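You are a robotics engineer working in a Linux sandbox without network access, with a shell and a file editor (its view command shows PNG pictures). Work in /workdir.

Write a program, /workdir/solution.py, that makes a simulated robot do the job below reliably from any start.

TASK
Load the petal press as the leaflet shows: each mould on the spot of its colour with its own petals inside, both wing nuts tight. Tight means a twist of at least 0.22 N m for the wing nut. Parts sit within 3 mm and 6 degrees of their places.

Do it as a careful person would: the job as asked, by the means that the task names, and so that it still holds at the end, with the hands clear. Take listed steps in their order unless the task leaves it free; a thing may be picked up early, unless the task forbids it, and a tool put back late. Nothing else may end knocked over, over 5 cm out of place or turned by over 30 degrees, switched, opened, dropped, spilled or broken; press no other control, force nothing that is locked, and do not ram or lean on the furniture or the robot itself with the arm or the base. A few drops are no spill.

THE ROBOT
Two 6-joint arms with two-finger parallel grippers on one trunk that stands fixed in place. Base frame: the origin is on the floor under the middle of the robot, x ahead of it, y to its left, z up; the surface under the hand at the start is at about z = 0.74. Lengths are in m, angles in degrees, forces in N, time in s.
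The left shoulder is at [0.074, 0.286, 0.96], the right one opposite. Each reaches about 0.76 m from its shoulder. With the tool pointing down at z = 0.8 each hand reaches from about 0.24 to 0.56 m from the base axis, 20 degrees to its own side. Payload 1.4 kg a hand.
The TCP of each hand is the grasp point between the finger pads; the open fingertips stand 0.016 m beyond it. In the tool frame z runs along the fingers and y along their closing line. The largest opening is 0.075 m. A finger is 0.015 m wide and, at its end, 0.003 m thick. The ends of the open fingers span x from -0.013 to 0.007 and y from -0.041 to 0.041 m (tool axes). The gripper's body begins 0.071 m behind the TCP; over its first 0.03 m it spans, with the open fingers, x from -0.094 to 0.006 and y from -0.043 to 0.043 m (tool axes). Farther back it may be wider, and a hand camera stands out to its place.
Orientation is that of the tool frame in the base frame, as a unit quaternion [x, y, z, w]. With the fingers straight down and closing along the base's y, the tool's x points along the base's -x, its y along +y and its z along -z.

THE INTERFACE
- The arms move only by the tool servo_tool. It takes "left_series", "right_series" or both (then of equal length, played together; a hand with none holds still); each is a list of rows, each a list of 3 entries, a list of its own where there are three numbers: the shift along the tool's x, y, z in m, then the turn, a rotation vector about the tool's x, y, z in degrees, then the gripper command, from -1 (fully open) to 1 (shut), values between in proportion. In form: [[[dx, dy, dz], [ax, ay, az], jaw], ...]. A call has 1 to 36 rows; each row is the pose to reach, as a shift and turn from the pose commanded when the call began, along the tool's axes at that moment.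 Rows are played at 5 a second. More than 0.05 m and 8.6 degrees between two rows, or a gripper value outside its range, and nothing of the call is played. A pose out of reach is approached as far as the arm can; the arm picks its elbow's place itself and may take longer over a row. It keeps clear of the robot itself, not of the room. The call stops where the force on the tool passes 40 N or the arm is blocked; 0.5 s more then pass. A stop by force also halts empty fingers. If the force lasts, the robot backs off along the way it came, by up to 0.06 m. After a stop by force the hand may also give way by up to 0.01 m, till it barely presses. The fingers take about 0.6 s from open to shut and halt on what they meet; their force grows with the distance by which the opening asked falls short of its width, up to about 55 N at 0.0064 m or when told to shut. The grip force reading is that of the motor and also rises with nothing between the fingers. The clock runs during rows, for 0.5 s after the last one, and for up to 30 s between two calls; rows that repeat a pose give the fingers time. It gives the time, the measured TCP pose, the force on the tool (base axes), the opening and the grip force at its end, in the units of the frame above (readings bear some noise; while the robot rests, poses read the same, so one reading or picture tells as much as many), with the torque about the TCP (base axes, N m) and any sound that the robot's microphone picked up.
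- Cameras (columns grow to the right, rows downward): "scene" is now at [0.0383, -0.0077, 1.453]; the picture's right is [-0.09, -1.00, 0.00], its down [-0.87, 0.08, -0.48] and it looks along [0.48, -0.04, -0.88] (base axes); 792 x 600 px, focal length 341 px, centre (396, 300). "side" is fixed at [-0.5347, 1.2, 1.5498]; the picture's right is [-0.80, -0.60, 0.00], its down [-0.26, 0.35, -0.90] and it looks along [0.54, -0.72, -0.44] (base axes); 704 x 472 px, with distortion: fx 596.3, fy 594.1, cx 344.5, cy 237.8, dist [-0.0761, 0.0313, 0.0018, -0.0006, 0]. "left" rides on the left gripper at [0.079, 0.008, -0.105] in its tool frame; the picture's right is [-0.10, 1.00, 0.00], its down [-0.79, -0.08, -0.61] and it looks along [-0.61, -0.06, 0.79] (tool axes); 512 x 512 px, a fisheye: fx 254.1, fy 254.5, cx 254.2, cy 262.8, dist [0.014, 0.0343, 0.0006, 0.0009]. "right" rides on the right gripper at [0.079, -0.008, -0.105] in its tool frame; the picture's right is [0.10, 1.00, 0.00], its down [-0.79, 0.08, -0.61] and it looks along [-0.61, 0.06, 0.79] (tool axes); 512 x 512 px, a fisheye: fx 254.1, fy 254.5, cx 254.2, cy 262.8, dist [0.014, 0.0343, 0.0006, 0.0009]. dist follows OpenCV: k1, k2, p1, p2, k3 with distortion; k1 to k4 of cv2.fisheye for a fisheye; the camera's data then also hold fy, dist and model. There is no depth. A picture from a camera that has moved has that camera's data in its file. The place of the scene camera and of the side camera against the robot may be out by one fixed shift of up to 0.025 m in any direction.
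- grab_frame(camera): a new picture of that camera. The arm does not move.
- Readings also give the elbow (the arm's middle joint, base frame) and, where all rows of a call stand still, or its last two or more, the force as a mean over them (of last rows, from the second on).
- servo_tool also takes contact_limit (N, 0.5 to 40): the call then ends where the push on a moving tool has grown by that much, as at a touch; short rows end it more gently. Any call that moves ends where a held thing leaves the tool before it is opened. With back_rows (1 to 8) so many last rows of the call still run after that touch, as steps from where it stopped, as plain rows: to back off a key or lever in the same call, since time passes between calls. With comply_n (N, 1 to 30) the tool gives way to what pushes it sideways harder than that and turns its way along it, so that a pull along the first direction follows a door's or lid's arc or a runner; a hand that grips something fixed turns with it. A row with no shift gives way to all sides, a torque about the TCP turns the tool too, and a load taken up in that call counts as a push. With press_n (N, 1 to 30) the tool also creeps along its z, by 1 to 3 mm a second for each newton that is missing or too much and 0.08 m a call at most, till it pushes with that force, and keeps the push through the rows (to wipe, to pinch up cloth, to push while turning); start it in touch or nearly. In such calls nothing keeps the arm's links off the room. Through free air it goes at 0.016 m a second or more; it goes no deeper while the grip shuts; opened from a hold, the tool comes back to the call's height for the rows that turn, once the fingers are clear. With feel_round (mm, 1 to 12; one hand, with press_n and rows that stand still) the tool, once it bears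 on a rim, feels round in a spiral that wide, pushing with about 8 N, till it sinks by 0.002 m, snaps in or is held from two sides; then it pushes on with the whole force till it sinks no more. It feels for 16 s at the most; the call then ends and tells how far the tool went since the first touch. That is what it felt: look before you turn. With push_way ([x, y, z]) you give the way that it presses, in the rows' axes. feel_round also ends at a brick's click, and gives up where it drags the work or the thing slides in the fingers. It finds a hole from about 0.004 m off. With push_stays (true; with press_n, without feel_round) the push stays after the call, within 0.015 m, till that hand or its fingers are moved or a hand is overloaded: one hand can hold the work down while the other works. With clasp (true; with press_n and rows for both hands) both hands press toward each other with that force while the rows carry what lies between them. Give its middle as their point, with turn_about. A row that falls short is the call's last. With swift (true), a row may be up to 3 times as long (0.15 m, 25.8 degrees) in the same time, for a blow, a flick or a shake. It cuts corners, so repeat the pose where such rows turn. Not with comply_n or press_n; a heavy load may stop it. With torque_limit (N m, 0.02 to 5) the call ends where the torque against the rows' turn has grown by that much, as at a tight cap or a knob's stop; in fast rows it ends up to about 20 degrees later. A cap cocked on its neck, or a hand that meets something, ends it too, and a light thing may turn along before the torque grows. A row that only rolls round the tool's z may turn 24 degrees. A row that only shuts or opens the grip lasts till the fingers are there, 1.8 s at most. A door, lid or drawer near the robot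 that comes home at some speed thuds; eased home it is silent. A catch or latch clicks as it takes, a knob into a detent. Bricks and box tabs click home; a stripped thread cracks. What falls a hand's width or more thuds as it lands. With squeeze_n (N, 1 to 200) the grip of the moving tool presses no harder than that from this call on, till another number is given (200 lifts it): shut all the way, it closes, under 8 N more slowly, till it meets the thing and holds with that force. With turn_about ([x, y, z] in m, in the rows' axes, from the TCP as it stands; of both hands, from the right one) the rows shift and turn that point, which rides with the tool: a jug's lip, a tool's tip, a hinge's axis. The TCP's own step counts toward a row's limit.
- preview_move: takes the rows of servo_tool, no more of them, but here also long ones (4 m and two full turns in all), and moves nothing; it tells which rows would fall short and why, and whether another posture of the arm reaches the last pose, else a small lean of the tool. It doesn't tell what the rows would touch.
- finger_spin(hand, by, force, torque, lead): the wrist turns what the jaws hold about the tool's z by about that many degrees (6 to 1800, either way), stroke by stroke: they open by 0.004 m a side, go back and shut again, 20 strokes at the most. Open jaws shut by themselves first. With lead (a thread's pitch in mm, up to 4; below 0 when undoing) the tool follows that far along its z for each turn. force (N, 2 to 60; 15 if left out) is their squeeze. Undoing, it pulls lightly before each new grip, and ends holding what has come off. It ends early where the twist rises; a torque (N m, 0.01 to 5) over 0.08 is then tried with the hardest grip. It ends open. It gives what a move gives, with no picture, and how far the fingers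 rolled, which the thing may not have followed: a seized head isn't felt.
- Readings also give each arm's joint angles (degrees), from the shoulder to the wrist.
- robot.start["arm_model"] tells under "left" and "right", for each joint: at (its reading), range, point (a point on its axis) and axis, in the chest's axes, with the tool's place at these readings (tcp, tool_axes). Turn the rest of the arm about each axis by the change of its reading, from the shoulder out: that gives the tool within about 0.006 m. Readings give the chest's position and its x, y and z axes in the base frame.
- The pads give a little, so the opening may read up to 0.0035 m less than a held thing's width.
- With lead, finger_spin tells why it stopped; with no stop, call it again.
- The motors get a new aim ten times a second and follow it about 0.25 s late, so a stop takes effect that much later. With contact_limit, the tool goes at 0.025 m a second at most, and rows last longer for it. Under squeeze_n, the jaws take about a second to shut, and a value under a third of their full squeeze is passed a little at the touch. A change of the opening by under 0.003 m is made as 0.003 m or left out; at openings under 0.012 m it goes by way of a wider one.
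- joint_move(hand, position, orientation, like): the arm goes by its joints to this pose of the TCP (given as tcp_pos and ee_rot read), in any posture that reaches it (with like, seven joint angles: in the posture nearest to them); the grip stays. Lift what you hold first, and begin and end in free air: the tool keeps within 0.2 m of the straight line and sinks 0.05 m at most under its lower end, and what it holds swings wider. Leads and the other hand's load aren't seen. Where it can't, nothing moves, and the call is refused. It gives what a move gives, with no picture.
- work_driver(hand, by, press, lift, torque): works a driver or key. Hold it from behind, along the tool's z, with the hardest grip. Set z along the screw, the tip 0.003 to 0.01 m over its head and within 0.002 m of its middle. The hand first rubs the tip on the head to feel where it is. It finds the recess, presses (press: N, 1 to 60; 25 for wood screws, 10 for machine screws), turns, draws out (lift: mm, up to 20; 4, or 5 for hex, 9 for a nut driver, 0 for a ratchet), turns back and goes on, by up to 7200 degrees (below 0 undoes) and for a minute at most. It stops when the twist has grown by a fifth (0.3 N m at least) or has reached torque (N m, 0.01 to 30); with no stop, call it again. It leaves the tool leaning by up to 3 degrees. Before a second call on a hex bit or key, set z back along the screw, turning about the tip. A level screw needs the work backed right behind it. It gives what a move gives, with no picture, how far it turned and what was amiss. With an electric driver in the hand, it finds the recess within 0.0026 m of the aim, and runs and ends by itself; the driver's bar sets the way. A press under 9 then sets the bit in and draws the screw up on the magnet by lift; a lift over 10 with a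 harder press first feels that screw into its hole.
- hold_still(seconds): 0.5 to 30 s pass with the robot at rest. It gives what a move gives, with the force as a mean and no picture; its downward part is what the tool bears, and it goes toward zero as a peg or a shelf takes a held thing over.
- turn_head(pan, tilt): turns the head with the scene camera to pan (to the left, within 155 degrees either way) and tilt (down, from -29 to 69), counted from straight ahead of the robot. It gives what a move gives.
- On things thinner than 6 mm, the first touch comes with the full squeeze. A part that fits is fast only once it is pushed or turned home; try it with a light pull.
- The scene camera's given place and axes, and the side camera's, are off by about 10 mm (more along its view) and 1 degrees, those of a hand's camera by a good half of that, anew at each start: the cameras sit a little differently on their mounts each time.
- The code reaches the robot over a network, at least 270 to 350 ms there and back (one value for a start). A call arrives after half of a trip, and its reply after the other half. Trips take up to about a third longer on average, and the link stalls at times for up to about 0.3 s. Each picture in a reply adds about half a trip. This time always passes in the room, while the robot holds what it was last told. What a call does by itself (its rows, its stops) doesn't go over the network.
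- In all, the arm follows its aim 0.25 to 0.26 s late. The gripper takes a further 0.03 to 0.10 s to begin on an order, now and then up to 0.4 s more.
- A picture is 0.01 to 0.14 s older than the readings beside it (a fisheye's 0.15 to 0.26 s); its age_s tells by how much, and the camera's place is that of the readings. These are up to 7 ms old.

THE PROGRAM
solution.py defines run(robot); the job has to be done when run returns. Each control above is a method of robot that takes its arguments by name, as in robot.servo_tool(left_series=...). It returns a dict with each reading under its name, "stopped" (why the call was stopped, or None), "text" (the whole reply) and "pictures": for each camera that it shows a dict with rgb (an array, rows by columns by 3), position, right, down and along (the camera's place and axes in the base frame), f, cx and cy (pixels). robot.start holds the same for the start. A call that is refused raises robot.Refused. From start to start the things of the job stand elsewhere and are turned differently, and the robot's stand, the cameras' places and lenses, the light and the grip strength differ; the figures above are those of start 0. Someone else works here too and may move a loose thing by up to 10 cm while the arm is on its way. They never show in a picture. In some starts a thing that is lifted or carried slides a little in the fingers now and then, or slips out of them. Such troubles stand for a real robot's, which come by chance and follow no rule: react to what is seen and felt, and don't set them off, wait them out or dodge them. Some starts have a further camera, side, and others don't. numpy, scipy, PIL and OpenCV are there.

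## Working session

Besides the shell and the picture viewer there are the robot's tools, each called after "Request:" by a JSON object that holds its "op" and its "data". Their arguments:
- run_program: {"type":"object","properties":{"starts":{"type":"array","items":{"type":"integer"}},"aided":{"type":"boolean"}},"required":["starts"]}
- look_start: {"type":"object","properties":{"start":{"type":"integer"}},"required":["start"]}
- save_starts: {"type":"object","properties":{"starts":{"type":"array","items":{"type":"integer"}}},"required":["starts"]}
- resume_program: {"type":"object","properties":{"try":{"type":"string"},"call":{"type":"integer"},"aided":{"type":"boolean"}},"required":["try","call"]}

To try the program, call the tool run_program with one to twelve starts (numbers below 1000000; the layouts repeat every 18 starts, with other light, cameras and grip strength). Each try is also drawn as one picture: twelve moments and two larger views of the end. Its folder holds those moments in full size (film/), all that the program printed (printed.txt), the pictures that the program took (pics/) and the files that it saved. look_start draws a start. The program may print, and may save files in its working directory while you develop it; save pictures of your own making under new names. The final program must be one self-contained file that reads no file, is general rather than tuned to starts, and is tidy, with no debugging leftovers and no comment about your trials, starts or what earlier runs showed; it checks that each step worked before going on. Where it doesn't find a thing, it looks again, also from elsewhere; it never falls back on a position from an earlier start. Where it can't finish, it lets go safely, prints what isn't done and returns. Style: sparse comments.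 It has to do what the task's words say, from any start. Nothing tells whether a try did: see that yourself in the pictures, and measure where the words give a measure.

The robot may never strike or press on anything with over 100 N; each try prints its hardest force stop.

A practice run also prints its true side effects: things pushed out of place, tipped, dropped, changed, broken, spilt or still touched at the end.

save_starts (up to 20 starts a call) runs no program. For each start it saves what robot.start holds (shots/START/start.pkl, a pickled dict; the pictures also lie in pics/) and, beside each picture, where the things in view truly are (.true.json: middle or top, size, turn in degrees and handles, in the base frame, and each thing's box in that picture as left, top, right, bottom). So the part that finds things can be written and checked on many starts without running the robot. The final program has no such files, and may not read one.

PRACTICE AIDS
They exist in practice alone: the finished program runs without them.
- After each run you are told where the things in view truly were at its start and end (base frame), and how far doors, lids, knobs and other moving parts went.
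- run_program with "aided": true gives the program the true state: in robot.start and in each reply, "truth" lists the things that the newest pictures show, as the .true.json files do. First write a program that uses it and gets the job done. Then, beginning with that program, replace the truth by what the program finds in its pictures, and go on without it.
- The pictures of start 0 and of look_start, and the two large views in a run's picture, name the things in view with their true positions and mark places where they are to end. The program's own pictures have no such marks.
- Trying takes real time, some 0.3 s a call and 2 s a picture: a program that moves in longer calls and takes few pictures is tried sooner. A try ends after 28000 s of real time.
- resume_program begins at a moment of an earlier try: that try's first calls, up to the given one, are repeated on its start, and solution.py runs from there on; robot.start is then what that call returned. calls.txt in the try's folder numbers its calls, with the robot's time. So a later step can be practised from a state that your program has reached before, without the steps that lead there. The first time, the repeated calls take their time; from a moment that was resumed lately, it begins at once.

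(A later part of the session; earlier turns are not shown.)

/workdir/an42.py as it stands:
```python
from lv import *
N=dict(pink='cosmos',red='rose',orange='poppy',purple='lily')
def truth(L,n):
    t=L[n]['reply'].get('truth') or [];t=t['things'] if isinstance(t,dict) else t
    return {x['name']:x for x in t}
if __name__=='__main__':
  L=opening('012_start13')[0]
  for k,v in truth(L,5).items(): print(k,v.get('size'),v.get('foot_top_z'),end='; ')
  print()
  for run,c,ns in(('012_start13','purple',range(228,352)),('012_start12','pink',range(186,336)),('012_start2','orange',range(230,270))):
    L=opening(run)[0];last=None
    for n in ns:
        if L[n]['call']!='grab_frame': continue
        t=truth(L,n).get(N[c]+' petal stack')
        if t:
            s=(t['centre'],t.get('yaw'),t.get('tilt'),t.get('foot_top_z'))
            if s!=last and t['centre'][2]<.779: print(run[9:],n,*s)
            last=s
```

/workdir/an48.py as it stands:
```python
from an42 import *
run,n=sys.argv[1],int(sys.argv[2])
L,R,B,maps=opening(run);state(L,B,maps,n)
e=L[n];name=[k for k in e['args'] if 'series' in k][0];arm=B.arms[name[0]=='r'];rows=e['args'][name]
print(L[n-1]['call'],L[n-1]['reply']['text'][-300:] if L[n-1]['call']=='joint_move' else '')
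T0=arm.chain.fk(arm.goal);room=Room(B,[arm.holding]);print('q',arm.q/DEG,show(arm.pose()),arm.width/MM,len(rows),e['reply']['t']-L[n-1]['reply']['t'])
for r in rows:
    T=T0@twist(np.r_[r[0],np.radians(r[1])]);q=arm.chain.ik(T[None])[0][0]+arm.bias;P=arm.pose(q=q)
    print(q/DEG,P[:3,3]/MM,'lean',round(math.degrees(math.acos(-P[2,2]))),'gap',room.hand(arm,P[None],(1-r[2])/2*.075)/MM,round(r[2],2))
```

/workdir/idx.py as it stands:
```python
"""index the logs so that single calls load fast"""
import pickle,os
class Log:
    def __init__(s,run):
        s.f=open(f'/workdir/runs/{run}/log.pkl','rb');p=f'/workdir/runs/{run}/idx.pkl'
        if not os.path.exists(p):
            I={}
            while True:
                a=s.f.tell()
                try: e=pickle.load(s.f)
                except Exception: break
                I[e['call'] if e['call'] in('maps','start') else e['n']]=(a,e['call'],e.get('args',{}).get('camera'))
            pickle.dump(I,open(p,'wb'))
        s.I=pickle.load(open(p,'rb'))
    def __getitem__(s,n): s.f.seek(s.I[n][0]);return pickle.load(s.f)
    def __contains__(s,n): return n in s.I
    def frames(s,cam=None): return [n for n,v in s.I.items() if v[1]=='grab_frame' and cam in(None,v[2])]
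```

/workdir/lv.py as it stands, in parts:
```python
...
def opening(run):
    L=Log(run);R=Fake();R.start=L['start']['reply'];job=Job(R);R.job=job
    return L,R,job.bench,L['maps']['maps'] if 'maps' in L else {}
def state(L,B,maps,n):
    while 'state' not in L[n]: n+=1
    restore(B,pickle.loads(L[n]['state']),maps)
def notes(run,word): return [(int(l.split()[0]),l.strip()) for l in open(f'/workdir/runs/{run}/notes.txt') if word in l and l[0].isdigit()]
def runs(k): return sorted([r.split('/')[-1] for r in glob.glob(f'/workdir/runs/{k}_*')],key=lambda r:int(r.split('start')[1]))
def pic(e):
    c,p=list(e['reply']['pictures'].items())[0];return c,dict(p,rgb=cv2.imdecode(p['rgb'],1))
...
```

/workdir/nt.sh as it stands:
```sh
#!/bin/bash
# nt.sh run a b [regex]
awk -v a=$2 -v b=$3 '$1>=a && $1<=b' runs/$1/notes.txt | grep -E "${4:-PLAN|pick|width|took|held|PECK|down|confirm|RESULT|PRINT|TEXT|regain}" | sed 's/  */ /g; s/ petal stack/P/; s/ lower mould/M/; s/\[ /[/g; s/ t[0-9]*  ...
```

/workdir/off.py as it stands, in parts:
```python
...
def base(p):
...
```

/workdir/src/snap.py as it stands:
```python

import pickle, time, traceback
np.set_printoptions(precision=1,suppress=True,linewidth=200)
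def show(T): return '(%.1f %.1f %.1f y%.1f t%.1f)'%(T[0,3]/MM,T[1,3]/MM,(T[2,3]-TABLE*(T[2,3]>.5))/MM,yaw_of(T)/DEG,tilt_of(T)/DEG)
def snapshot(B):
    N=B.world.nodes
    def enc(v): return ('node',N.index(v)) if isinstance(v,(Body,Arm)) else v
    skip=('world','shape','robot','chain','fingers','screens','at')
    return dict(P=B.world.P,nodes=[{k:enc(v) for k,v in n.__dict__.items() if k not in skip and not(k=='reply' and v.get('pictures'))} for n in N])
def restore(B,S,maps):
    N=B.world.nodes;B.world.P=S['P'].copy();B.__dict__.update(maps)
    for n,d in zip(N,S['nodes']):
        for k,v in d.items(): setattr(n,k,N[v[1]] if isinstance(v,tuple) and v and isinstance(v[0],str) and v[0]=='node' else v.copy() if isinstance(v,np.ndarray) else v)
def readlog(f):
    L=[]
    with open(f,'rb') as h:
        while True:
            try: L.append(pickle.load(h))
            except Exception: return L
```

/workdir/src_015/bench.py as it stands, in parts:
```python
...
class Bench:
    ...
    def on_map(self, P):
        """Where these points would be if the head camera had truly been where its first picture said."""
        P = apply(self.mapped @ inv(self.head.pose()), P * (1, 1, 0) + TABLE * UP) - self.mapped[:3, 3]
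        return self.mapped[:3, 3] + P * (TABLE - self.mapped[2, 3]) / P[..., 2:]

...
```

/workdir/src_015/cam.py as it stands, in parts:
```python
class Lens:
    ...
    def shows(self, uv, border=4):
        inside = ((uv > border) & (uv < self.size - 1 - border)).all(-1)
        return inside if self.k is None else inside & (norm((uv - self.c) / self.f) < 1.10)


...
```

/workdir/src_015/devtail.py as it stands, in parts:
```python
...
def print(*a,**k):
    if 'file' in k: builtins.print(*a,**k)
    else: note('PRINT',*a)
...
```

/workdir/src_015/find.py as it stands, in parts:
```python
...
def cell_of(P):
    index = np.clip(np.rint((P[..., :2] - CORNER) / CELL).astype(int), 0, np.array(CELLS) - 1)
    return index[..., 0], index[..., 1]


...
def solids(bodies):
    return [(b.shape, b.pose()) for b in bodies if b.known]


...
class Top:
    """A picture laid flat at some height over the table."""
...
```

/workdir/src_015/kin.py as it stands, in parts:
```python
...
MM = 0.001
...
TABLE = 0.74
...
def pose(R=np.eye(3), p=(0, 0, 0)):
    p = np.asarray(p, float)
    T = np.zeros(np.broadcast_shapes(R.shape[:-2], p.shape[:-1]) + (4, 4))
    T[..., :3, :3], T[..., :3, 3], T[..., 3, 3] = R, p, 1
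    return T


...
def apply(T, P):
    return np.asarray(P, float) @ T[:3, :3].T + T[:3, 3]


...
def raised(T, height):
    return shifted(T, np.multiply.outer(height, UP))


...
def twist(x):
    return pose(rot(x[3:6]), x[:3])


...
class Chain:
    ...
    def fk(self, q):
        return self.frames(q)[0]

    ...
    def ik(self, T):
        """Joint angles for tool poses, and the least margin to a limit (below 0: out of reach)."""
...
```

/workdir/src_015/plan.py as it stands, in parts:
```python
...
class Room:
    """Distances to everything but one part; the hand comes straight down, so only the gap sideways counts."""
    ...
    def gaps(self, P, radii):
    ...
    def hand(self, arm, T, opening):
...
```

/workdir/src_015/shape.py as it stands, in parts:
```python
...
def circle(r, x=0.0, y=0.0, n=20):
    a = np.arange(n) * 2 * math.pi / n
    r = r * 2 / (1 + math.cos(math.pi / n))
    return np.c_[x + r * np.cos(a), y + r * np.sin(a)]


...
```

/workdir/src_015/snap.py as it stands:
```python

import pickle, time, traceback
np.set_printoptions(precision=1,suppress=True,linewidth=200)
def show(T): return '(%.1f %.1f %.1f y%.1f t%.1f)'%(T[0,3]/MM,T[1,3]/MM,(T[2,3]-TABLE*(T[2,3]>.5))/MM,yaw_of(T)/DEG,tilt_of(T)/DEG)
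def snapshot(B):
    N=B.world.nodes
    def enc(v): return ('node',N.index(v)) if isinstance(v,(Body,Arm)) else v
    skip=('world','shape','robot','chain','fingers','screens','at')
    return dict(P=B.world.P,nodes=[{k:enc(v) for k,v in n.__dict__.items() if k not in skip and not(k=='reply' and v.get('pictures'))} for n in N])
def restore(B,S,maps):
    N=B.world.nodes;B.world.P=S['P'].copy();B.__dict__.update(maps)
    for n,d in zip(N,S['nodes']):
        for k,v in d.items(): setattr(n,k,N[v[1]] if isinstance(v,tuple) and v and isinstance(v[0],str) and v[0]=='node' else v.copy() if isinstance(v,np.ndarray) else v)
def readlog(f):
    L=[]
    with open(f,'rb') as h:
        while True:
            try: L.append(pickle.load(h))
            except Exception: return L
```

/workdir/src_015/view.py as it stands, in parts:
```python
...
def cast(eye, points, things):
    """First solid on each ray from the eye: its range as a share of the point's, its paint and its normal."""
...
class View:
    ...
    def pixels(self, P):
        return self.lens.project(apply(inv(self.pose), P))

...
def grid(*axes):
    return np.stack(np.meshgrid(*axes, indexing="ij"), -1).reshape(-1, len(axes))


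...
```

```bash
cd /workdir && ./nt.sh 015_start31 395 440 'PLAN|RESULT|PRINT|seek|TEXT|missed: \[\(' 170 | head -50; python sm.py 015 | cut -c1-220 | head -60
```

```text
395 track left camera 0.92 missed: [('blueM', 33, 0.25)]
395 RESULT teal lid True True [0.3 0.4 0.5] [-0.3 0.1 0.1] support 0.88 0.93
395 PLAN yellow lid left 28 54.0 4.7 True (604.9 459.6 0.0 y35.2 t0.0) (487.8 -32.4 34.9 y-94.0 t0.1)
412 track left camera 0.87 missed: [('purpleP', 19, 0.25), ('nut 2', 23, 0.0)]
412 seek nut 2 0.68 (475.0 -277.5 0.0 y13.8 t0.0)
414 track left camera 0.91 missed: [('purpleP', 20, 0.27)]
420 track left camera 0.86 missed: [('nut 2', 21, 0.35)]
420 RESULT yellow lid True True [-0.7 -0.3 0.9] [-0.2 0.2 -0.1] support 0.89 0.9
420 PLAN sleeve 2 left -10 17.5 2.3 True (414.8 -117.1 -0.0 y-164.6 t0.0) (501.9 165.8 15.8 y86.0 t0.1)
423 track left camera 0.95 missed: [('yellowM', 22, 0.42), ('sleeve 1', 26, 0.0), ('nut 1', 28, 0.0), ('nut 2', 44, 0.0)]
423 seek sleeve 1 0.35 (415.1 -118.7 0.0 y0.0 t0.0)
423 seek nut 1 0.0 None
423 seek nut 2 0.0 None
423 PRINT things have moved near sleeve 2
425 seek sleeve 1 0.35 (415.5 -119.0 0.0 y0.0 t0.0)
425 seek nut 1 0.0 None
425 seek nut 2 0.0 None
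427 seek sleeve 1 0.59 (197.1 608.9 0.0 y0.0 t0.0)
427 seek nut 1 0.61 (197.0 -567.5 0.0 y94.7 t0.0)
427 seek nut 2 0.61 (197.0 -567.5 0.0 y94.7 t0.0)
429 track right camera 0.88 missed: [('yellowM', 20, 0.31), ('washer 1', 22, 0.0)]
429 seek sleeve 1 0.48 (298.0 -105.8 0.0 y0.0 t0.0)
429 seek washer 1 0.49 (548.0 244.7 0.0 y0.0 t0.0)
429 seek nut 1 0.2 (536.4 -7.8 0.0 y78.7 t0.0)
429 seek nut 2 0.2 (536.4 -7.8 0.0 y78.7 t0.0)
431 track right camera 0.94 missed: [('yellow lid', 51, 0.3), ('sleeve 2', 22, 0.38), ('washer 2', 21, 0.0)]
431 seek sleeve 1 0.5 (397.4 -117.3 0.0 y0.0 t0.0)
431 seek washer 1 0.34 (552.9 309.8 0.0 y0.0 t0.0)
431 seek washer 2 0.34 (552.9 309.8 0.0 y0.0 t0.0)
431 seek nut 1 0.0 None
431 seek nut 2 0.0 None
433 track right camera 0.91 missed: [('yellowM', 16, 0.16)]
433 seek sleeve 1 0.47 (302.9 -128.1 0.0 y0.0 t0.0)
433 seek washer 1 0.92 (359.9 -126.9 0.0 y0.0 t0.0)
433 seek washer 2 0.54 (662.5 -189.0 0.0 y0.0 t0.0)
433 seek nut 1 0.6 (171.2 -571.3 0.0 y129.2 t0.0)
433 seek nut 2 0.6 (171.2 -571.3 0.0 y129.2 t0.0)
435 track right camera 0.87 missed: [('tealM', 16, 0.1)]
435 seek sleeve 1 0.43 (304.0 -96.3 0.0 y0.0 t0.0)
435 seek washer 2 0.43 (534.1 246.3 0.0 y0.0 t0.0)
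435 seek nut 1 0.0 None
435 seek nut 2 0.0 None
438 track left camera 0.9 missed: [('whiteM', 17, 0.29)]
438 seek sleeve 1 0.41 (289.4 487.6 0.0 y0.0 t0.0)
438 seek washer 2 0.8 (542.2 -132.3 0.0 y0.0 t0.0)
438 seek nut 1 0.4 (532.9 -109.4 0.0 y40.3 t0.0)
438 seek nut 2 0.4 (532.9 -109.4 0.0 y40.3 t0.0)
440 seek sleeve 1 0.37 (298.5 498.1 0.0 y0.0 t0.0)
440 seek nut 1 0.0 None
440 seek nut 2 0.0 None
== 19 t 2027  |17 bM:l8x . |35 wM:l15x . |59 tM:l0 . |77 yM:l0 . |98 tP:r8 ...... |139 bP:r15 .... |175 yP:r8 .... |200 wP:r0 .. |241 bL:l8x .. |268 yL:l-10 . |290 wL:l15 .. |313 tL:l39x>  |332 tL:l0 . |353 S1:l-10 ... B
== 20 t 2890  |17 bM:l34x .. |45 yM:l8>  |70 yM:r0  <yM not as it was> |79 yM:r15 . |98 wM:l0x>  |115 wM:r-20 .... |152 tM:l34x>  |178 tM:r0 . |200 yP:r15 .. |220 tP:r22 .......... |259 bP:r22 ........ |305 wP:r34  <wP n
== 22 t 2478  |17 tM:l34x . |35 bM:l8  <bM not as it was> |42 bM:r0 . |63 wM:l28 .. |89 yM:l0>  |105 yM:r0 .. |131 yP:r8 .. |151 bP:r15 .. |179 tP:r15 ...... |207 wP:r15 .. |235 wL:l8x ... |263 yL:l0>  |282 yL:r0 . |301 
== 24 t 2120  |17 bM:r15x . |42 yM:l0x>  |59 wM:l34x . |81 yM:r0 .. |106 tM:l0x>  |126 tM:r8 ...... |172 bP:r8 .... |199 yP:r8 .. |222 tP:r15  <things have moved near tP> |229 wP:r15 .............. |279 tP:r8 .. |310 wL:
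== 29 t 2115  |17 tM:l8 . |35 yM:l15 .. |60 wM:l-20x>  |84 wM:l0 ..... |121 bM:l39 . |142 bP:r8  <bP not as it was> |148 tP:r8 .... |172 yP:r8 .. |195 wP:r15 .... |219 bP:r8 .. |242 bL:l8x ... |271 wL:l-20 . |290 tL:l0x>
== 31 t 1445  |17 bM:l8x ... |44 wM:l0 . |63 yM:l22 .. |91 tM:l22>  <left arm stopped in row 6 (left hand): held thing left tool> |107 tM:l22>  |129 tM:l8 .. |159 yP:r8 .......... |204 tP:r15 .. |235 bP:r28 .... |267 wP:
== 32 t 2244  |17 tM:l28x  <tM not as it was> |24 tM:l22x ... |53 wM:l8 . |73 bM:l15 ..... |114 yM:l34 . |135 yP:r8 .. |156 tP:r15 .. |179 bP:r22 .... |214 wP:r34 .. |245 bL:l15x . |268 wL:l8 . |294 yL:l0>  |313 yL:r0 ..
== 33 t 1990  |17 bM:r-10 .. |40 wM:r15 . |64 yM:l-20x>  |82 yM:r0 . |108 tM:l28>  |128 tM:r0 .. |157 bP:r8 .... |198 yP:r0 .. |221 wP:r15 .. |244 tP:r15 .... |268 yL:r8 . |289 wL:r15 .. |314 bL:l28 ... |344 tL:l0>  |360
== 34 t 2437  |17 bM:l-10 . |38 tM:l0>  |60 tM:r22 .... |99 yM:l0>  |116 yM:r22 . |136 wM:l28>  |153 wM:l0 . |175 bP:r8 .. |207 yP:r8 ........ |245 tP:r15 ...... |281 wP:r15 .. |304 bL:l22x ..... |343 tL:r15  <right arm 
== 35 t 2284  |17 bM:r0 .. |40 yM:r15 .......... <yM does not go in> |110 yM:r15 .... |144 wM:l0>  |161 wM:r0 . |186 tM:l28>  |206 tM:r0 .. |233 yP:r8 .. |256 bP:r15 .. |278 tP:r15 .. |306 wP:r15 .. |329 wL:r0 .. |352 tL
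```

Request:
{"op": "resume_program", "data": {"try": "015_start19", "call": 314, "aided": true}}

```text
start 19: the program ran to its end; ended at 881 s after 31 calls; force stops 0; side effects: none; picture: runs/016_start19/film.png
truly, at the start (base frame, m): petal press base middle [0.41, -0.017, 0.782], turned 84.0 degrees; white lower mould middle [0.518, 0.297, 0.753], turned 25.0 degrees; cosmos petal stack middle [0.445, -0.267, 0.759], turned -87.0 degrees; white mould lid middle [0.318, 0.2, 0.747], turned 143.0 degrees; blue lower mould middle [0.319, 0.323, 0.753], turned 49.0 degrees; rose petal stack middle [0.452, -0.37, 0.759], turned -87.0 degrees; blue mould lid middle [0.428, 0.434, 0.747], turned 60.0 degrees; teal lower mould middle [0.441, 0.345, 0.753], turned 100.0 degrees; poppy petal stack middle [0.443, -0.215, 0.759], turned -87.0 degrees; teal mould lid middle [0.592, 0.425, 0.747], turned -62.0 degrees; yellow lower mould middle [0.429, 0.234, 0.753], turned -29.0 degrees; lily petal stack middle [0.448, -0.319, 0.759], turned -87.0 degrees; yellow mould lid middle [0.342, 0.447, 0.747], turned 24.0 degrees; clamp bar middle [0.307, -0.037, 0.747], turned 94.0 degrees; stop sleeve middle [0.495, 0.063, 0.757], turned 66.0 degrees; thick washer middle [0.325, -0.295, 0.743], turned -148.0 degrees
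truly, at the end (base frame, m): petal press base middle [0.41, -0.017, 0.782], turned 84.0 degrees; white lower mould middle [0.403, -0.091, 0.769], turned 84.0 degrees; cosmos petal stack middle [0.403, -0.091, 0.771], turned 86.0 degrees; white mould lid middle [0.403, -0.091, 0.782], turned 84.0 degrees; blue lower mould middle [0.408, -0.041, 0.769], turned 84.0 degrees; rose petal stack middle [0.406, -0.04, 0.771], turned 84.0 degrees; blue mould lid middle [0.408, -0.042, 0.782], turned 85.0 degrees; teal lower mould middle [0.412, 0.008, 0.769], turned 84.0 degrees; poppy petal stack middle [0.409, 0.008, 0.771], turned 84.0 degrees; teal mould lid middle [0.592, 0.425, 0.747], turned -62.0 degrees; yellow lower mould middle [0.43, 0.08, 0.783], turned -96.0 degrees; lily petal stack middle [0.429, 0.082, 0.782], turned -92.0 degrees; yellow mould lid middle [0.431, 0.093, 0.781], turned -82.0 degrees; clamp bar middle [0.307, -0.037, 0.747], turned 94.0 degrees; stop sleeve middle [0.495, 0.063, 0.757], turned 66.0 degrees; thick washer middle [0.325, -0.295, 0.743], turned -148.0 degrees
slow 0 None [0.5158, 0.2087, 0.8104] [([0.417, 0.057, 0.782], 0)]
back None [0.4172, -0.0802, 0.8334] [([0.417, 0.057, 0.782], 0)]
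fast 0.03 None [0.5154, 0.2096, 0.839] [([0.417, 0.057, 0.782], 0)]
back None [0.4194, -0.0819, 0.834] [([0.417, 0.057, 0.782], 0)]
fast 0.02 None [0.5177, 0.2081, 0.8333] [([0.417, 0.057, 0.782], 0)]
back None [0.4167, -0.0785, 0.8296] [([0.417, 0.057, 0.782], 0)]
fast 0.01 None [0.5173, 0.2097, 0.8217] [([0.417, 0.057, 0.782], 0)]
back None [0.4184, -0.0811, 0.8337] [([0.417, 0.057, 0.782], 0)]
fast 0.005 None [0.5175, 0.2097, 0.8163] [([0.417, 0.057, 0.782], 0)]
back None [0.415, -0.0791, 0.8294] [([0.417, 0.057, 0.782], 0)]
fast 0 None [0.5164, 0.2093, 0.8123] [([0.431, 0.093, 0.781], 96)]
back None [0.4187, -0.0812, 0.8335] [([0.431, 0.093, 0.781], 96)]
```

```bash
cd /workdir && ./nt.sh 015_start31 0 412 'seek' 170 | head -40; python lv.py 015_start31 4 427 o c=0,0,792,600 s=1 k=2
```

```text
4 seek base 0.72 (486.0 32.0 0.0 y-95.0 t0.0)
4 seek white lid 0.75 (360.4 242.8 0.0 y-98.7 t0.0)
4 seek blue lid 0.78 (369.6 474.2 0.0 y-112.9 t0.0)
4 seek teal lid 0.8 (344.5 374.9 0.0 y90.0 t0.0)
4 seek yellow lid 0.71 (594.8 437.5 0.0 y35.8 t0.0)
4 seek whiteM 0.83 (499.5 429.2 0.0 y94.4 t0.0)
4 seek blueM 0.8 (503.5 230.2 0.0 y11.3 t0.0)
4 seek tealM 0.83 (581.7 319.6 0.0 y180.0 t0.0)
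4 seek yellowM 0.87 (479.2 315.3 0.0 y-14.3 t0.0)
4 seek clamp bar 0.89 (395.0 47.2 0.0 y89.1 t0.0)
4 seek pinkP 0.77 (471.5 -214.6 16.0 y-90.0 t0.0)
4 seek redP 0.81 (474.1 -314.1 16.0 y-90.0 t0.0)
4 seek orangeP 0.67 (471.6 -163.3 16.0 y-83.8 t0.0)
4 seek purpleP 0.81 (474.2 -265.9 16.0 y-90.0 t0.0)
4 seek sleeve 1 0.93 (410.7 -357.2 0.0 y0.0 t0.0)
4 seek sleeve 2 0.92 (407.7 -120.6 0.0 y0.0 t0.0)
4 seek washer 1 0.83 (349.6 -222.2 0.0 y0.0 t0.0)
4 seek washer 2 0.83 (353.7 -129.3 0.0 y0.0 t0.0)
4 seek nut 1 0.88 (330.8 -335.0 0.0 y142.6 t0.0)
4 seek nut 2 0.83 (615.1 -256.0 0.0 y0.0 t0.0)
107 seek tealM 0.77 (587.3 338.7 0.0 y-178.6 t0.0)
412 seek nut 2 0.68 (475.0 -277.5 0.0 y13.8 t0.0)
```

View /workdir/a.png

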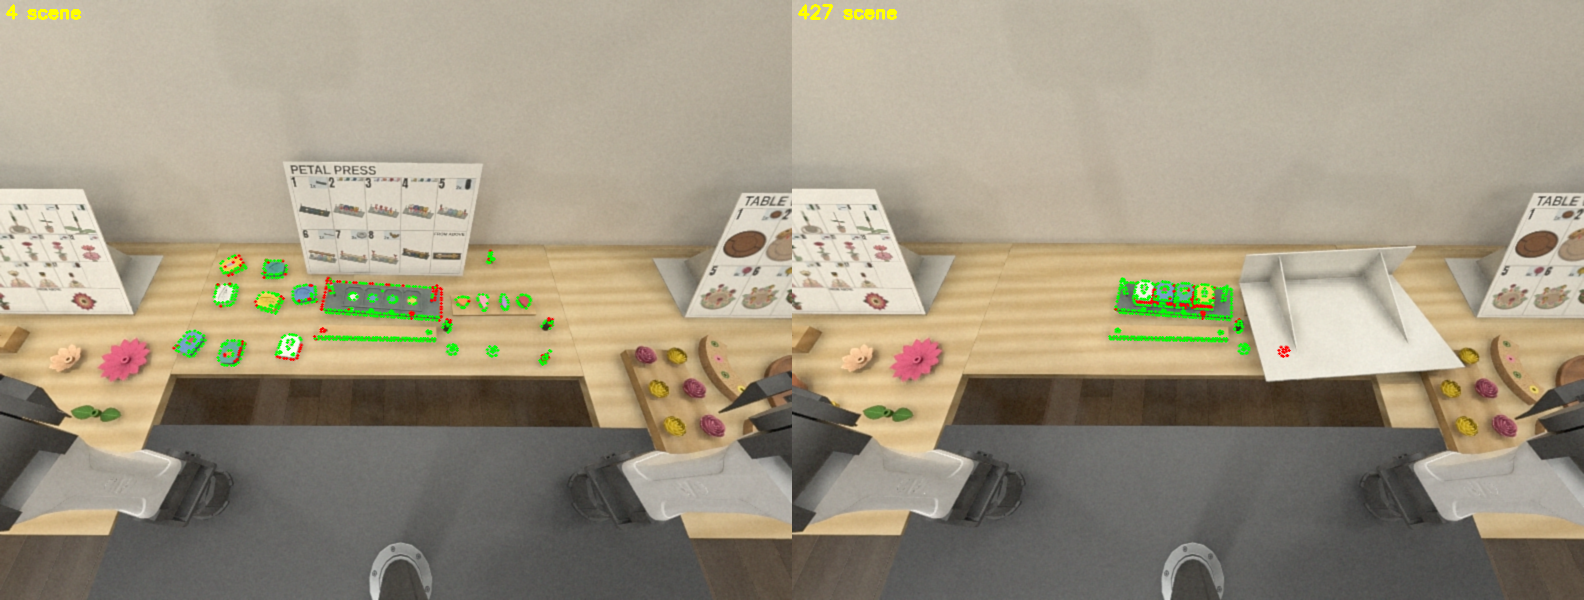

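```bash
cd /workdir && ./nt.sh 015_start31 395 413 'PLAN|pick|took|held|TEXT' 170; python an48.py 015_start31 411 | cut -c1-120 | head -34; python lv.py 015_start31 395 409 412 c=0,0,512,512 s=1 k=3; cat runs/015_start31/printed.txt; ls runs/015_start31/film
```

```text
395 PLAN yellow lid left 28 54.0 4.7 True (604.9 459.6 0.0 y35.2 t0.0) (487.8 -32.4 34.9 y-94.0 t0.1)
401 pick yellow lid off [3.5 0.1 1.6] [-0.3 0.3 0.1] support 0.92
404 pick yellow lid off [3.4 0.7 4.5] [0.1 0.3 0.1] support 0.92
407 pick yellow lid off [0.5 -0.9 0.5] [-0. 0.2 0. ] support 0.89
409 took yellow lid [6.5 -0.1 20.7] 0.87
412 held yellow lid [-3.2 -0.7 18.3] 0.95 [6.4 -0. 20.8]
servo_tool 
q [ 14.2  62.4  57.5  34.1 -11.  -19.1] (598.8 457.4 37.7 y36.1 t152.3) 52.9 31 7.300000000000068
[ 14.2  60.4  55.4  38.2 -11.  -19.1] [598.8 457.4 802.8] lean 28 gap [14.1] 1.0
[ 11.9  57.3  60.7  36.6  -9.  -14.6] [592.6 430.4 805.1] lean 27 gap [15.] 1.0
[  9.5  54.6  65.   35.6  -7.  -10.1] [586.4 403.4 807.3] lean 25 gap [15.] 1.0
[ 7.  52.5 68.5 34.8 -5.  -5.8] [580.3 376.4 808.4] lean 25 gap [15.] 1.0
[ 4.4 50.9 71.5 34.2 -3.1 -1.5] [574.1 349.4 808.4] lean 24 gap [15.] 1.0
[ 1.7 49.1 73.3 34.8 -1.3  2.6] [567.9 322.4 814.1] lean 23 gap [15.] 1.0
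[-1.1 47.8 74.9 35.1  0.5  6.7] [561.8 295.4 816.3] lean 22 gap [15.] 1.0
[-3.9 47.1 76.1 35.2  2.4 10.8] [555.6 268.4 816.3] lean 22 gap [15.] 1.0
[-6.8 45.7 75.6 37.8  4.1 14.8] [549.4 241.4 828.8] lean 22 gap [15.] 1.0
[-9.7 44.8 74.6 40.2  5.9 18.7] [543.3 214.4 839. ] lean 22 gap [15.] 1.0
[-12.7  43.5  70.8  46.    7.7  22.7] [537.1 187.4 865.3] lean 22 gap [15.] 1.0
[-15.6  43.9  69.5  47.4   9.5  26.6] [530.9 160.4 867.5] lean 22 gap [15.] 1.0
[-18.5  44.8  67.9  48.7  11.3  30.6] [524.8 133.4 867.5] lean 23 gap [15.] 1.0
[-21.3  47.3  69.6  45.1  13.2  34.7] [518.6 106.3 841. ] lean 23 gap [15.] 1.0
[-24.1  48.9  66.8  46.9  15.   38.8] [512.4  79.3 841. ] lean 24 gap [15.] 1.0
[-26.7  50.9  63.2  49.   16.9  42.9] [506.3  52.3 841. ] lean 25 gap [15.] 1.0
[-29.3  53.4  58.6  51.7  18.8  47.2] [500.1  25.3 841. ] lean 26 gap [15.] 1.0
[-31.8  56.6  52.7  55.1  20.8  51.6] [493.9  -1.7 841. ] lean 27 gap [15.] 1.0
[-34.2  60.8  44.8  59.5  22.7  56.1] [487.8 -28.7 841. ] lean 28 gap [15.] 1.0
[-34.2  61.5  48.8  54.9  22.7  56.1] [487.8 -28.7 818.2] lean 28 gap [15.] 1.0
[-33.5  63.6  47.1  56.8  24.4  57.4] [484.9 -24.5 807.1] lean 28 gap [12.5] 1.0
[-34.8  59.5  50.3  53.1  21.2  54.9] [490.2 -32.4 828.7] lean 28 gap [15.] 1.0
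[-33.6  63.2  47.4  56.5  24.1  57.2] [485.4 -25.1 808.7] lean 28 gap [13.3] 1.0
[-34.7  59.8  50.   53.4  21.4  55.1] [489.8 -31.8 827. ] lean 28 gap [15.] 1.0
[-33.7  62.9  47.6  56.2  23.9  57. ] [485.8 -25.8 810.3] lean 28 gap [14.1] 1.0
[-34.6  60.1  49.8  53.6  21.7  55.3] [489.4 -31.2 825.3] lean 28 gap [15.] 1.0
[-33.8  62.6  47.8  56.   23.6  56.8] [486.2 -26.4 812. ] lean 28 gap [14.8] 1.0
[-34.5  60.4  49.6  53.9  21.9  55.5] [489.1 -30.6 823.6] lean 28 gap [15.] 1.0
[-33.9  62.3  48.1  55.7  23.4  56.6] [486.7 -27.  813.6] lean 28 gap [15.] 1.0
[-34.4  60.8  49.3  54.2  22.2  55.7] [488.7 -30.  821.9] lean 28 gap [15.] 1.0
[-34.2  61.5  48.8  54.9  22.7  56.1] [487.8 -28.7 818.2] lean 28 gap [15.] 1.0
['sleeve 1 is not fitted', 'sleeve 2 is not fitted', 'clamp bar is not fitted'] t 1445
real 1845 cpu 77 calls 549
00_0s.png
01_49s.png
02_110s.png
03_187s.png
04_301s.png
05_476s.png
06_666s.png
07_831s.png
08_1026s.png
09_1177s.png
10_1354s.png
11_1445s.png
```

View /workdir/a.png

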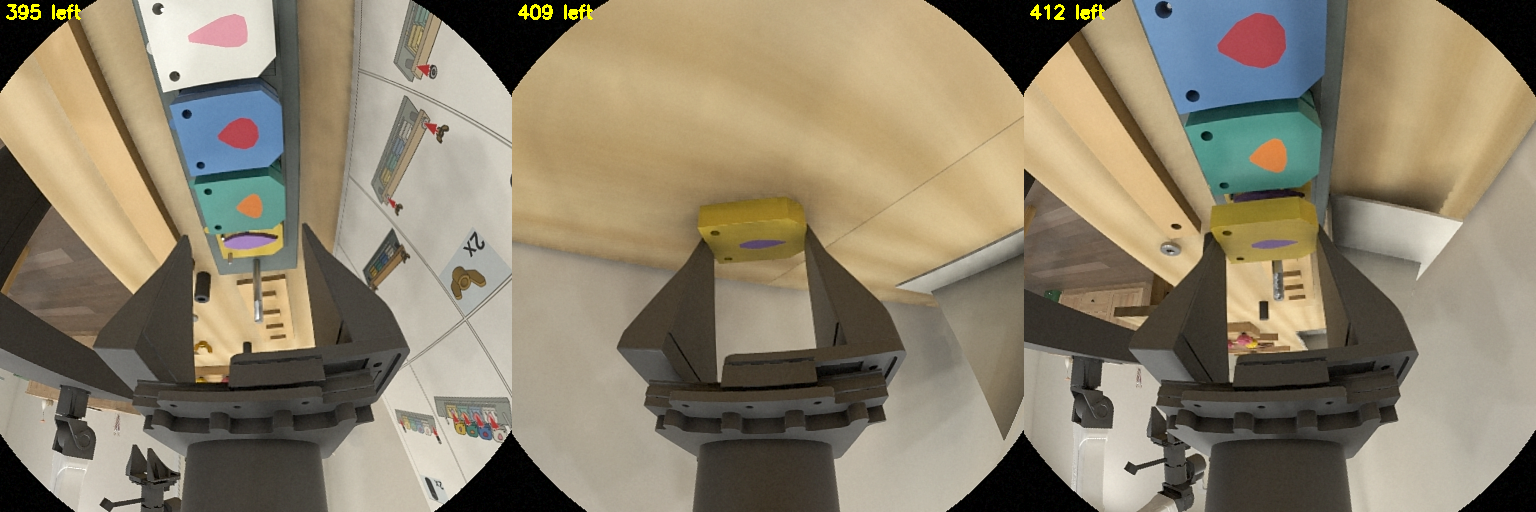

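```bash
cd /workdir && cat src/find.py | sed -n 1,80p; cat > an50.py <<'E'
from an42 import *
run,n=sys.argv[1],int(sys.argv[2])
L,R,B,maps=opening(run);state(L,B,maps,n)
c,p=pic(L[4]);v=View(p);top=Top(v,TABLE)
print([k for k in top.__dict__])
e=L[n];name=[k for k in e['args'] if 'series' in k][0];arm=B.arms[name[0]=='r'];rows=e['args'][name]
T0=arm.chain.fk(arm.goal);room=Room(B,[arm.holding]+B.parts+[B.board]);room.AMPLE=.2
v.pose=B.head.pose()
im=cv2.resize(p['rgb'][:,:,::-1],None,fx=4,fy=4,interpolation=cv2.INTER_CUBIC)
for r in rows[:20]:
    T=T0@twist(np.r_[r[0],np.radians(r[1])]);q=arm.chain.ik(T[None])[0][0]+arm.bias;P=arm.pose(q=q)
    half=arm.width/2;Q=apply(P,room.POINTS+(half*room.SIDES)[...,None]*(0,1,0))
    g=np.array([room.gaps(x[None,None],r_)[0] for x,r_ in zip(Q,room.RADII)]);k=g.argmin()
    print(P[:3,3]/MM,g[k]/MM,room.POINTS[k]/MM,Q[k]/MM,room.hand(arm,P[None],arm.width)/MM)
for y in np.arange(-.25,.32,.02):
    P=np.c_[np.arange(.4,.7,.001),np.full(300,y),np.full(300,TABLE)];d=B.from_tall[cell_of(B.on_map(P))]
    print(round(y,2),P[d<=0][:1,0]/MM,end=';')
E
python an50.py 015_start31 411
```

```text
# ---------------------------------------------------------------- finding parts anywhere on the table

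CELL = 2 * MM
CORNER = np.array([0.12, -0.78])
CELLS = (350, 730)
LEAST = {"petal": 0.44, "sleeve": 0.65, "washer": 0.62, "nut": 0.65}


def cell_of(P):
    index = np.clip(np.rint((P[..., :2] - CORNER) / CELL).astype(int), 0, np.array(CELLS) - 1)
    return index[..., 0], index[..., 1]


def disc(radius):
    return cv2.getStructuringElement(cv2.MORPH_ELLIPSE, (2 * round(radius / CELL) + 1,) * 2)


def opened(mask, radius):
    return cv2.morphologyEx(mask.astype(np.uint8), cv2.MORPH_OPEN, disc(radius)) > 0


def distance_from(mask):
    return cv2.distanceTransform((~mask).astype(np.uint8), cv2.DIST_L2, 5) * CELL


def solids(bodies):
    return [(b.shape, b.pose()) for b in bodies if b.known]


def in_view(view, shape, T, others):
    """The share of a part that is in the picture and not behind other things."""
    P = apply(T, shape.rows[::5, :3])
    free = view.lens.shows(view.pixels(P))
    if others:
        free &= cast(view.pose[:3, 3], P, others)[0] > 0.998
    return free.mean()


def probes(body):
    """Groups of (points on the part in mm, paint, weight) that tell it from its surroundings; the first is central."""
    centre, paint = np.zeros((1, 2)), body.paint
    rim = np.r_[MOULD, (MOULD + np.roll(MOULD, 1, 0)) / 2]
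    if body.kind == "base":
        spots = [(centre + (PITCH * (k - 1.5), 0), colour, 0.2) for k, colour in enumerate(PAIRS)]
        return [(centre, paint, 0.0), (grid((-136, -110, -50, 0, 50, 110, 136), (-35, 35)), paint, 1), *spots]
    if body.kind == "bar":
        return [(centre + (STUD, 0), "hole", 0.5), (centre - (STUD, 0), "hole", 0.5),
                (grid((-136, -110, -70, -25, 25, 70, 110, 136), (-8, 8)), "wood", 1)]
    if body.kind == "lid":
        return [(centre, paint, -0.3), (rim * 0.75, paint, 1), (rim * 1.4, paint, -0.7), (centre, PAIRS[paint], 0.3)]
    if body.kind == "lower":
        return [(centre, paint, 0.1), (rim * 0.75, paint, 1), (rim * 1.4, paint, -0.7),
                (circle(4, 0, 3, 4), PAIRS[paint], -1)]
    if body.kind == "petal":
        return [(centre, paint, 0.1), (PETALS[paint] * 0.8, paint, 1), (PETALS[paint] * 1.5, paint, -0.7)]
    inside, outside = {"sleeve": (5, 27), "washer": (8, 19), "nut": (6, 27)}[body.kind]
    return [(centre, paint, 0.0), (circle(inside, n=8), paint, 1), (circle(outside, n=12), paint, -1),
            (circle(outside, n=12), "wood", 0.3)]


class Top:
    """A picture laid flat at some height over the table."""

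    def __init__(self, view, level=TABLE + 12 * MM):
        self.view, self.level, self.eye, self.maps = view, level, view.pose[:3, 3].copy(), {}
        P = at(grid(*map(np.arange, CELLS)) * CELL + CORNER, self.level).reshape(*CELLS, 3)
        uv = view.lens.project(apply(inv(view.pose), P).astype(np.float32))
        self.points, self.shown = P, view.lens.shows(uv)
        self.hue = hue(sample(view.image, uv))

    def like(self, paint):
        if paint not in self.maps:
            light = self.hue[2]
            if paint == "hole":
                ring = disc(10 * MM) - np.pad(disc(8 * MM), 1)
                value = cv2.dilate(np.clip((cv2.erode(light, ring) - light) / 0.7, 0, 1), disc(6 * MM))
            elif paint == "black":
                value = np.clip((math.log(105) - light) / 0.3, 0, 1) * (1 - self.like("brass") * (light > math.log(70)))
['view', 'level', 'eye', 'maps', 'points', 'shown', 'hue']
[598.8 457.4 802.8] 20.16261221181904 [-79.9 -31.3 -64. ] [665.8 433.7 896.4] [14.1]
[592.6 430.4 805.1] 27.44283899754075 [-79.9 -31.3 -64. ] [658.1 398.6 897.3] [18.6]
[586.4 403.4 807.3] 35.92225534427153 [-79.9 -31.3 -64. ] [649.2 363.7 898.4] [23.1]
[580.3 376.4 808.4] 43.15222709626588 [-86. -38. -78.] [634.3 348.  914.3] [27.7]
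[574.1 349.4 808.4] 38.54419624805451 [-67.6 -31.3 -64. ] [616.6 294.1 892.9] [32.3]
[567.9 322.4 814.1] 16.975197553634644 [-79.9 -31.3 -64. ] [615.5 262.  903. ] [17.]
[561.8 295.4 816.3] 21.181399762630466 [-86. -38. -78.] [605.3 248.8 920.5] [21.2]
[555.6 268.4 816.3] 24.362793952226642 [-86.   0. -78.] [603.9 253.5 920.8] [24.4]
[549.4 241.4 828.8] 22.756597787141803 [-86.  38. -78.] [610.8 255.8 933.4] [22.8]
[543.3 214.4 839. ] 19.00000086426735 [-79.9  31.3 -64. ] [615.9 238.8 928.2] [19.]
[537.1 187.4 865.3] 31.000002831220627 [-79.9  31.3 -64. ] [612.3 202.9 954.2] [31.]
[530.9 160.4 867.5] 37.00000381469727 [-79.9  31.3 -64. ] [607.6 167.  956.4] [37.]
[524.8 133.4 867.5] 41.00000074505807 [-79.9  31.3 -64. ] [601.5 131.2 956.5] [41.]
[518.6 106.3 841. ] 41.00000074505807 [-79.9  31.3 -64. ] [594.2  95.6 930.4] [41.]
[512.4  79.3 841. ] 47.000001728534706 [-79.9  31.3 -64. ] [585.8  60.5 930.9] [47.]
[506.3  52.3 841. ] 56.99999964237214 [-67.6  31.3 -64. ] [573.   36.5 926.5] [57.]
[500.1  25.3 841. ] 67.00000500679015 [  6.   31.3 -64. ] [551.9  68.2 895.3] [62.]
[493.9  -1.7 841. ] 69.0000016093254 [  6.   31.3 -64. ] [550.2  35.7 894.9] [66.]
[487.8 -28.7 841. ] 73.00000226497649 [  6.   31.3 -64. ] [547.8   2.8 894.6] [70.]
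[487.8 -28.7 818.2] 65.0000009536743 [  6.   31.3 -64. ] [547.8   2.8 871.7] [62.]
-0.25 [698.];-0.23 [696.];-0.21 [696.];-0.19 [];-0.17 [582.];-0.15 [580.];-0.13 [579.];-0.11 [581.];-0.09 [581.];-0.07 [581.];-0.05 [581.];-0.03 [581.];-0.01 [580.];0.01 [580.];0.03 [580.];0.05 [580.];0.07 [580.];0.09 [582.];0.11 [582.];0.13 [581.];0.15 [583.];0.17 [583.];0.19 [583.];0.21 [583.];0.23 [583.];0.25 [674.];0.27 [];0.29 [697.];0.31 [697.];
```

```bash
cd /workdir && cat > an51.py <<'E'
from an42 import *
run=sys.argv[1]
L,R,B,maps=opening(run);ims=[]
for n in map(int,sys.argv[2:]):
    state(L,B,maps,max(n+1,200));c,p=pic(L[n]);v=View(p);v.pose=(B.head if c=='scene' else B.arms[c=='right'].camera).pose()
    s=4 if c=='scene' else 2
    im=cv2.resize(p['rgb'][:,:,::-1],None,fx=s,fy=s,interpolation=cv2.INTER_CUBIC)
    for y in np.arange(-.4,.5,.005):
        P=np.c_[np.arange(.4,.65,.001),np.full(250,y),np.full(250,TABLE)];d=B.from_tall[cell_of(B.on_map(P))]
        if (d<=0).any():
            f=P[d<=0][0]
            for h in(0,.1,.2,.27):
                u=v.pixels((f+(.32*h,0,h))[None])[0];cv2.circle(im,(int((u[0]+.5)*s),int((u[1]+.5)*s)),1,(0,0,255),-1)
    ims.append(im[400:1424,1000:2024] if c=='scene' else im)
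cv2.imwrite('a.png',np.hstack(ims))
E
python an51.py 015_start31 4 395
```

```text
(no output)
```

View /workdir/a.png

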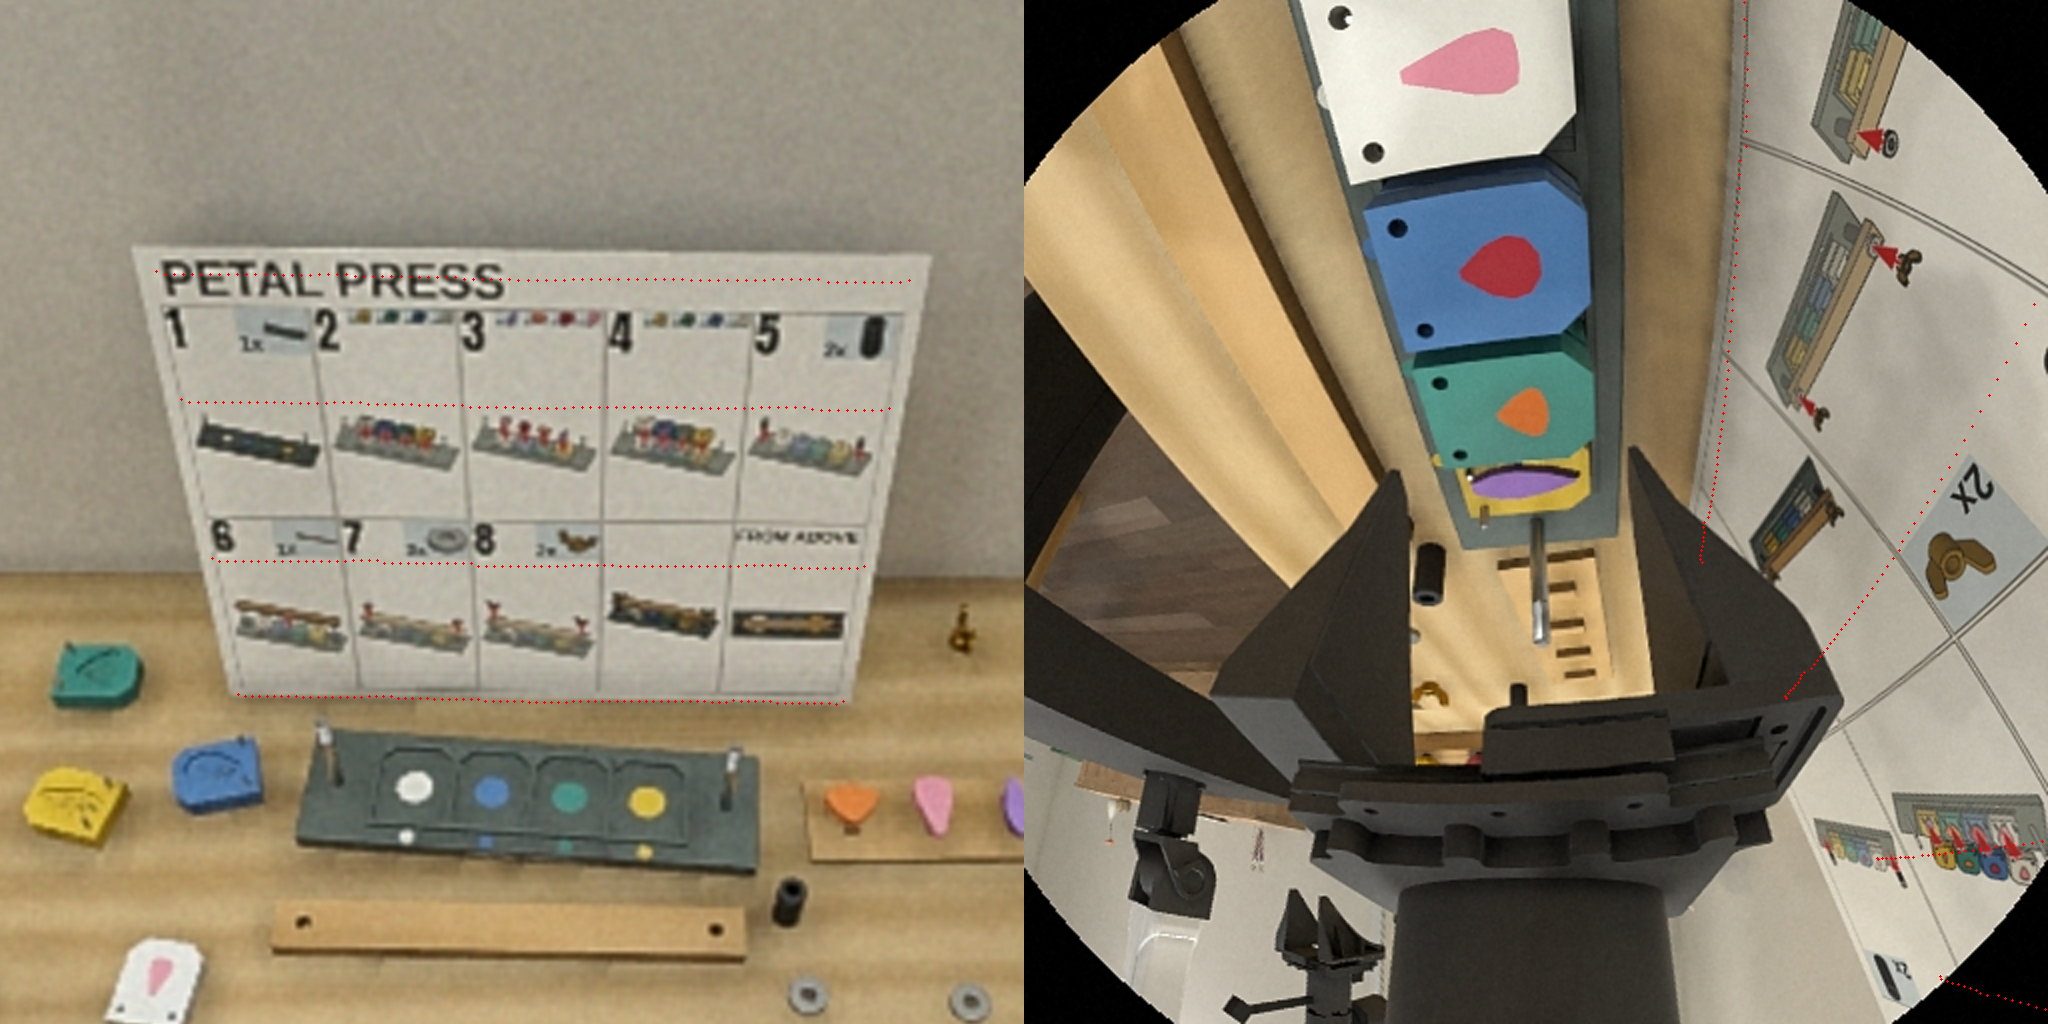

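```bash
cd /workdir && cat > an52.py <<'E'
from an42 import *
from scipy.optimize import minimize
run,n='015_start19',315
L,R,B,maps=opening(run);state(L,B,maps,n)
e=L[n];arm=B.arms[0];rows=e['args']['left_series'];T0=arm.chain.fk(arm.goal)
room=Room(B,[b for b in B.parts if b is not B.lids[3]])
Ts=[arm.pose(q=arm.chain.ik((T0@twist(np.r_[r[0],np.radians(r[1])]))[None])[0][0]+arm.bias) for r in rows[:9]]
for d in(15,20,25,30,35): print(d,room.hand(arm,raised(np.array(Ts),-d*MM),.074)/MM)
for run in runs('015')[:7]:
    L,R,B,maps=opening(run);state(L,B,maps,250)
    F=[]
    for y in np.arange(-.4,.5,.005):
        P=np.c_[np.arange(.4,.64,.001),np.full(240,y),np.full(240,TABLE)];d=B.from_tall[cell_of(B.on_map(P))]
        if (d<=0).any(): F.append(P[d<=0][0])
    F=np.array(F);F=F[F[:,0]<np.percentile(F[:,0],15)+.012];yc=F[:,1].mean();k,x0=np.polyfit(F[:,1]-yc,F[:,0],1)
    G=grid(np.arange(-.17,.17,.002),np.arange(.01,.16,.002));sh=(len(np.arange(-.17,.17,.002)),-1)
    def pts(x): return np.c_[x0+x[0]*MM+(k+x[2]/200)*G[:,0]+(.32+x[1]/100)*G[:,1],yc+G[:,0],TABLE+G[:,1]]
    V=[]
    for n,l in notes(run,'RESULT')[:4]+notes(run,'INSPECT')[:5]:
        state(L,B,maps,n+1);c,p=pic(L[n]);v=View(p);a=B.arms[c=='right'];v.pose=a.camera.pose();P=pts(np.zeros(3))
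        ok=v.lens.shows(v.pixels(P))&(cast(v.pose[:3,3],P,[(s,nd.pose()) for s,nd in a.screens]+solids(B.parts))[0]>.99)
        ok=cv2.erode(ok.reshape(sh).astype('uint8'),np.ones((13,13)))>0
        V.append((v,cv2.GaussianBlur(p['rgb'].mean(-1).astype('f4'),(0,0),1),ok))
    def cost(x,s):
        I=[]
        for v,g,ok in V:
            u=v.pixels(pts(x)).astype('f4');m=cv2.remap(g,u[:,0].reshape(sh),u[:,1].reshape(sh),1)
            I.append(cv2.GaussianBlur(m,(0,0),s)-cv2.GaussianBlur(m,(0,0),4*s))
        num=den=0
        for i in range(len(V)):
            for j in range(i):
                w=V[i][2]&V[j][2]
                if w.sum()>500: num+=w.sum()*np.corrcoef(I[i][w],I[j][w])[0,1];den+=w.sum()
        return -num/max(den,1)
    x=np.zeros(3)
    for s in(2,1): r=minimize(cost,x,args=(s,),method='Nelder-Mead',options=dict(initial_simplex=x+np.r_[np.zeros((1,3)),-3*np.eye(3)],xatol=.1,fatol=1e-4));x=r.x
    print(run,'x0 %.0f width %.0f yaw %.3f'%(x0/MM,np.ptp(F[:,1])/MM,k),'-> dx %.1f slope %.3f yaw %.3f corr %.2f'%(x[0],.32+x[1]/100,k+x[2]/200,-r.fun),'wall',B.wall[3]/MM,'base',B.base.pose()[:2,3]/MM,yc/MM)
E
python an52.py
```

```text
15 [15. 15. 15. 15. 15. 15. 15. 15. 15.]
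20 [15. 15. 15. 15. 15. 15. 15. 15. 15.]
25 [15. 15. 15. 15. 15. 15. 15. 15. 15.]
30 [15.  15.  15.  15.  15.  15.  -5.9 15.  15. ]
35 [ 15.   15.   15.   15.   14.7 -11.6  -6.6  15.   15. ]
015_start19 x0 531 width 420 yaw 0.002 -> dx -5.5 slope 0.252 yaw 0.006 corr 0.93 wall 635.78 base [404.5 -17.1] -29.999999999999694
015_start20 x0 623 width 415 yaw -0.016 -> dx -3.9 slope 0.250 yaw -0.013 corr 0.96 wall 723.1999999999999 base [555.9 -70.2] -47.49999999999971
015_start22 x0 475 width 420 yaw -0.022 -> dx -37.5 slope 0.792 yaw -0.004 corr 0.29 wall 600.063 base [ 400.6 -108. ] -149.9999999999998
015_start24 x0 564 width 850 yaw -0.115 -> dx 4.0 slope 0.252 yaw 0.016 corr 0.96 wall 690.263 base [ 492.9 -150.1] -105.49999999999976
015_start29 x0 471 width 420 yaw 0.023 -> dx -25.9 slope 0.654 yaw 0.019 corr 0.38 wall 602.246 base [393.1 -33.4] -114.99999999999976
015_start31 x0 582 width 415 yaw 0.007 -> dx -14.4 slope 0.326 yaw 0.015 corr 0.69 wall 678.8430000000001 base [492.9  41.8] 37.50000000000036
015_start32 x0 586 width 415 yaw -0.003 -> dx -2.7 slope 0.254 yaw 0.010 corr 0.97 wall 690.9830000000001 base [508.7  -7.2] 12.500000000000345
```

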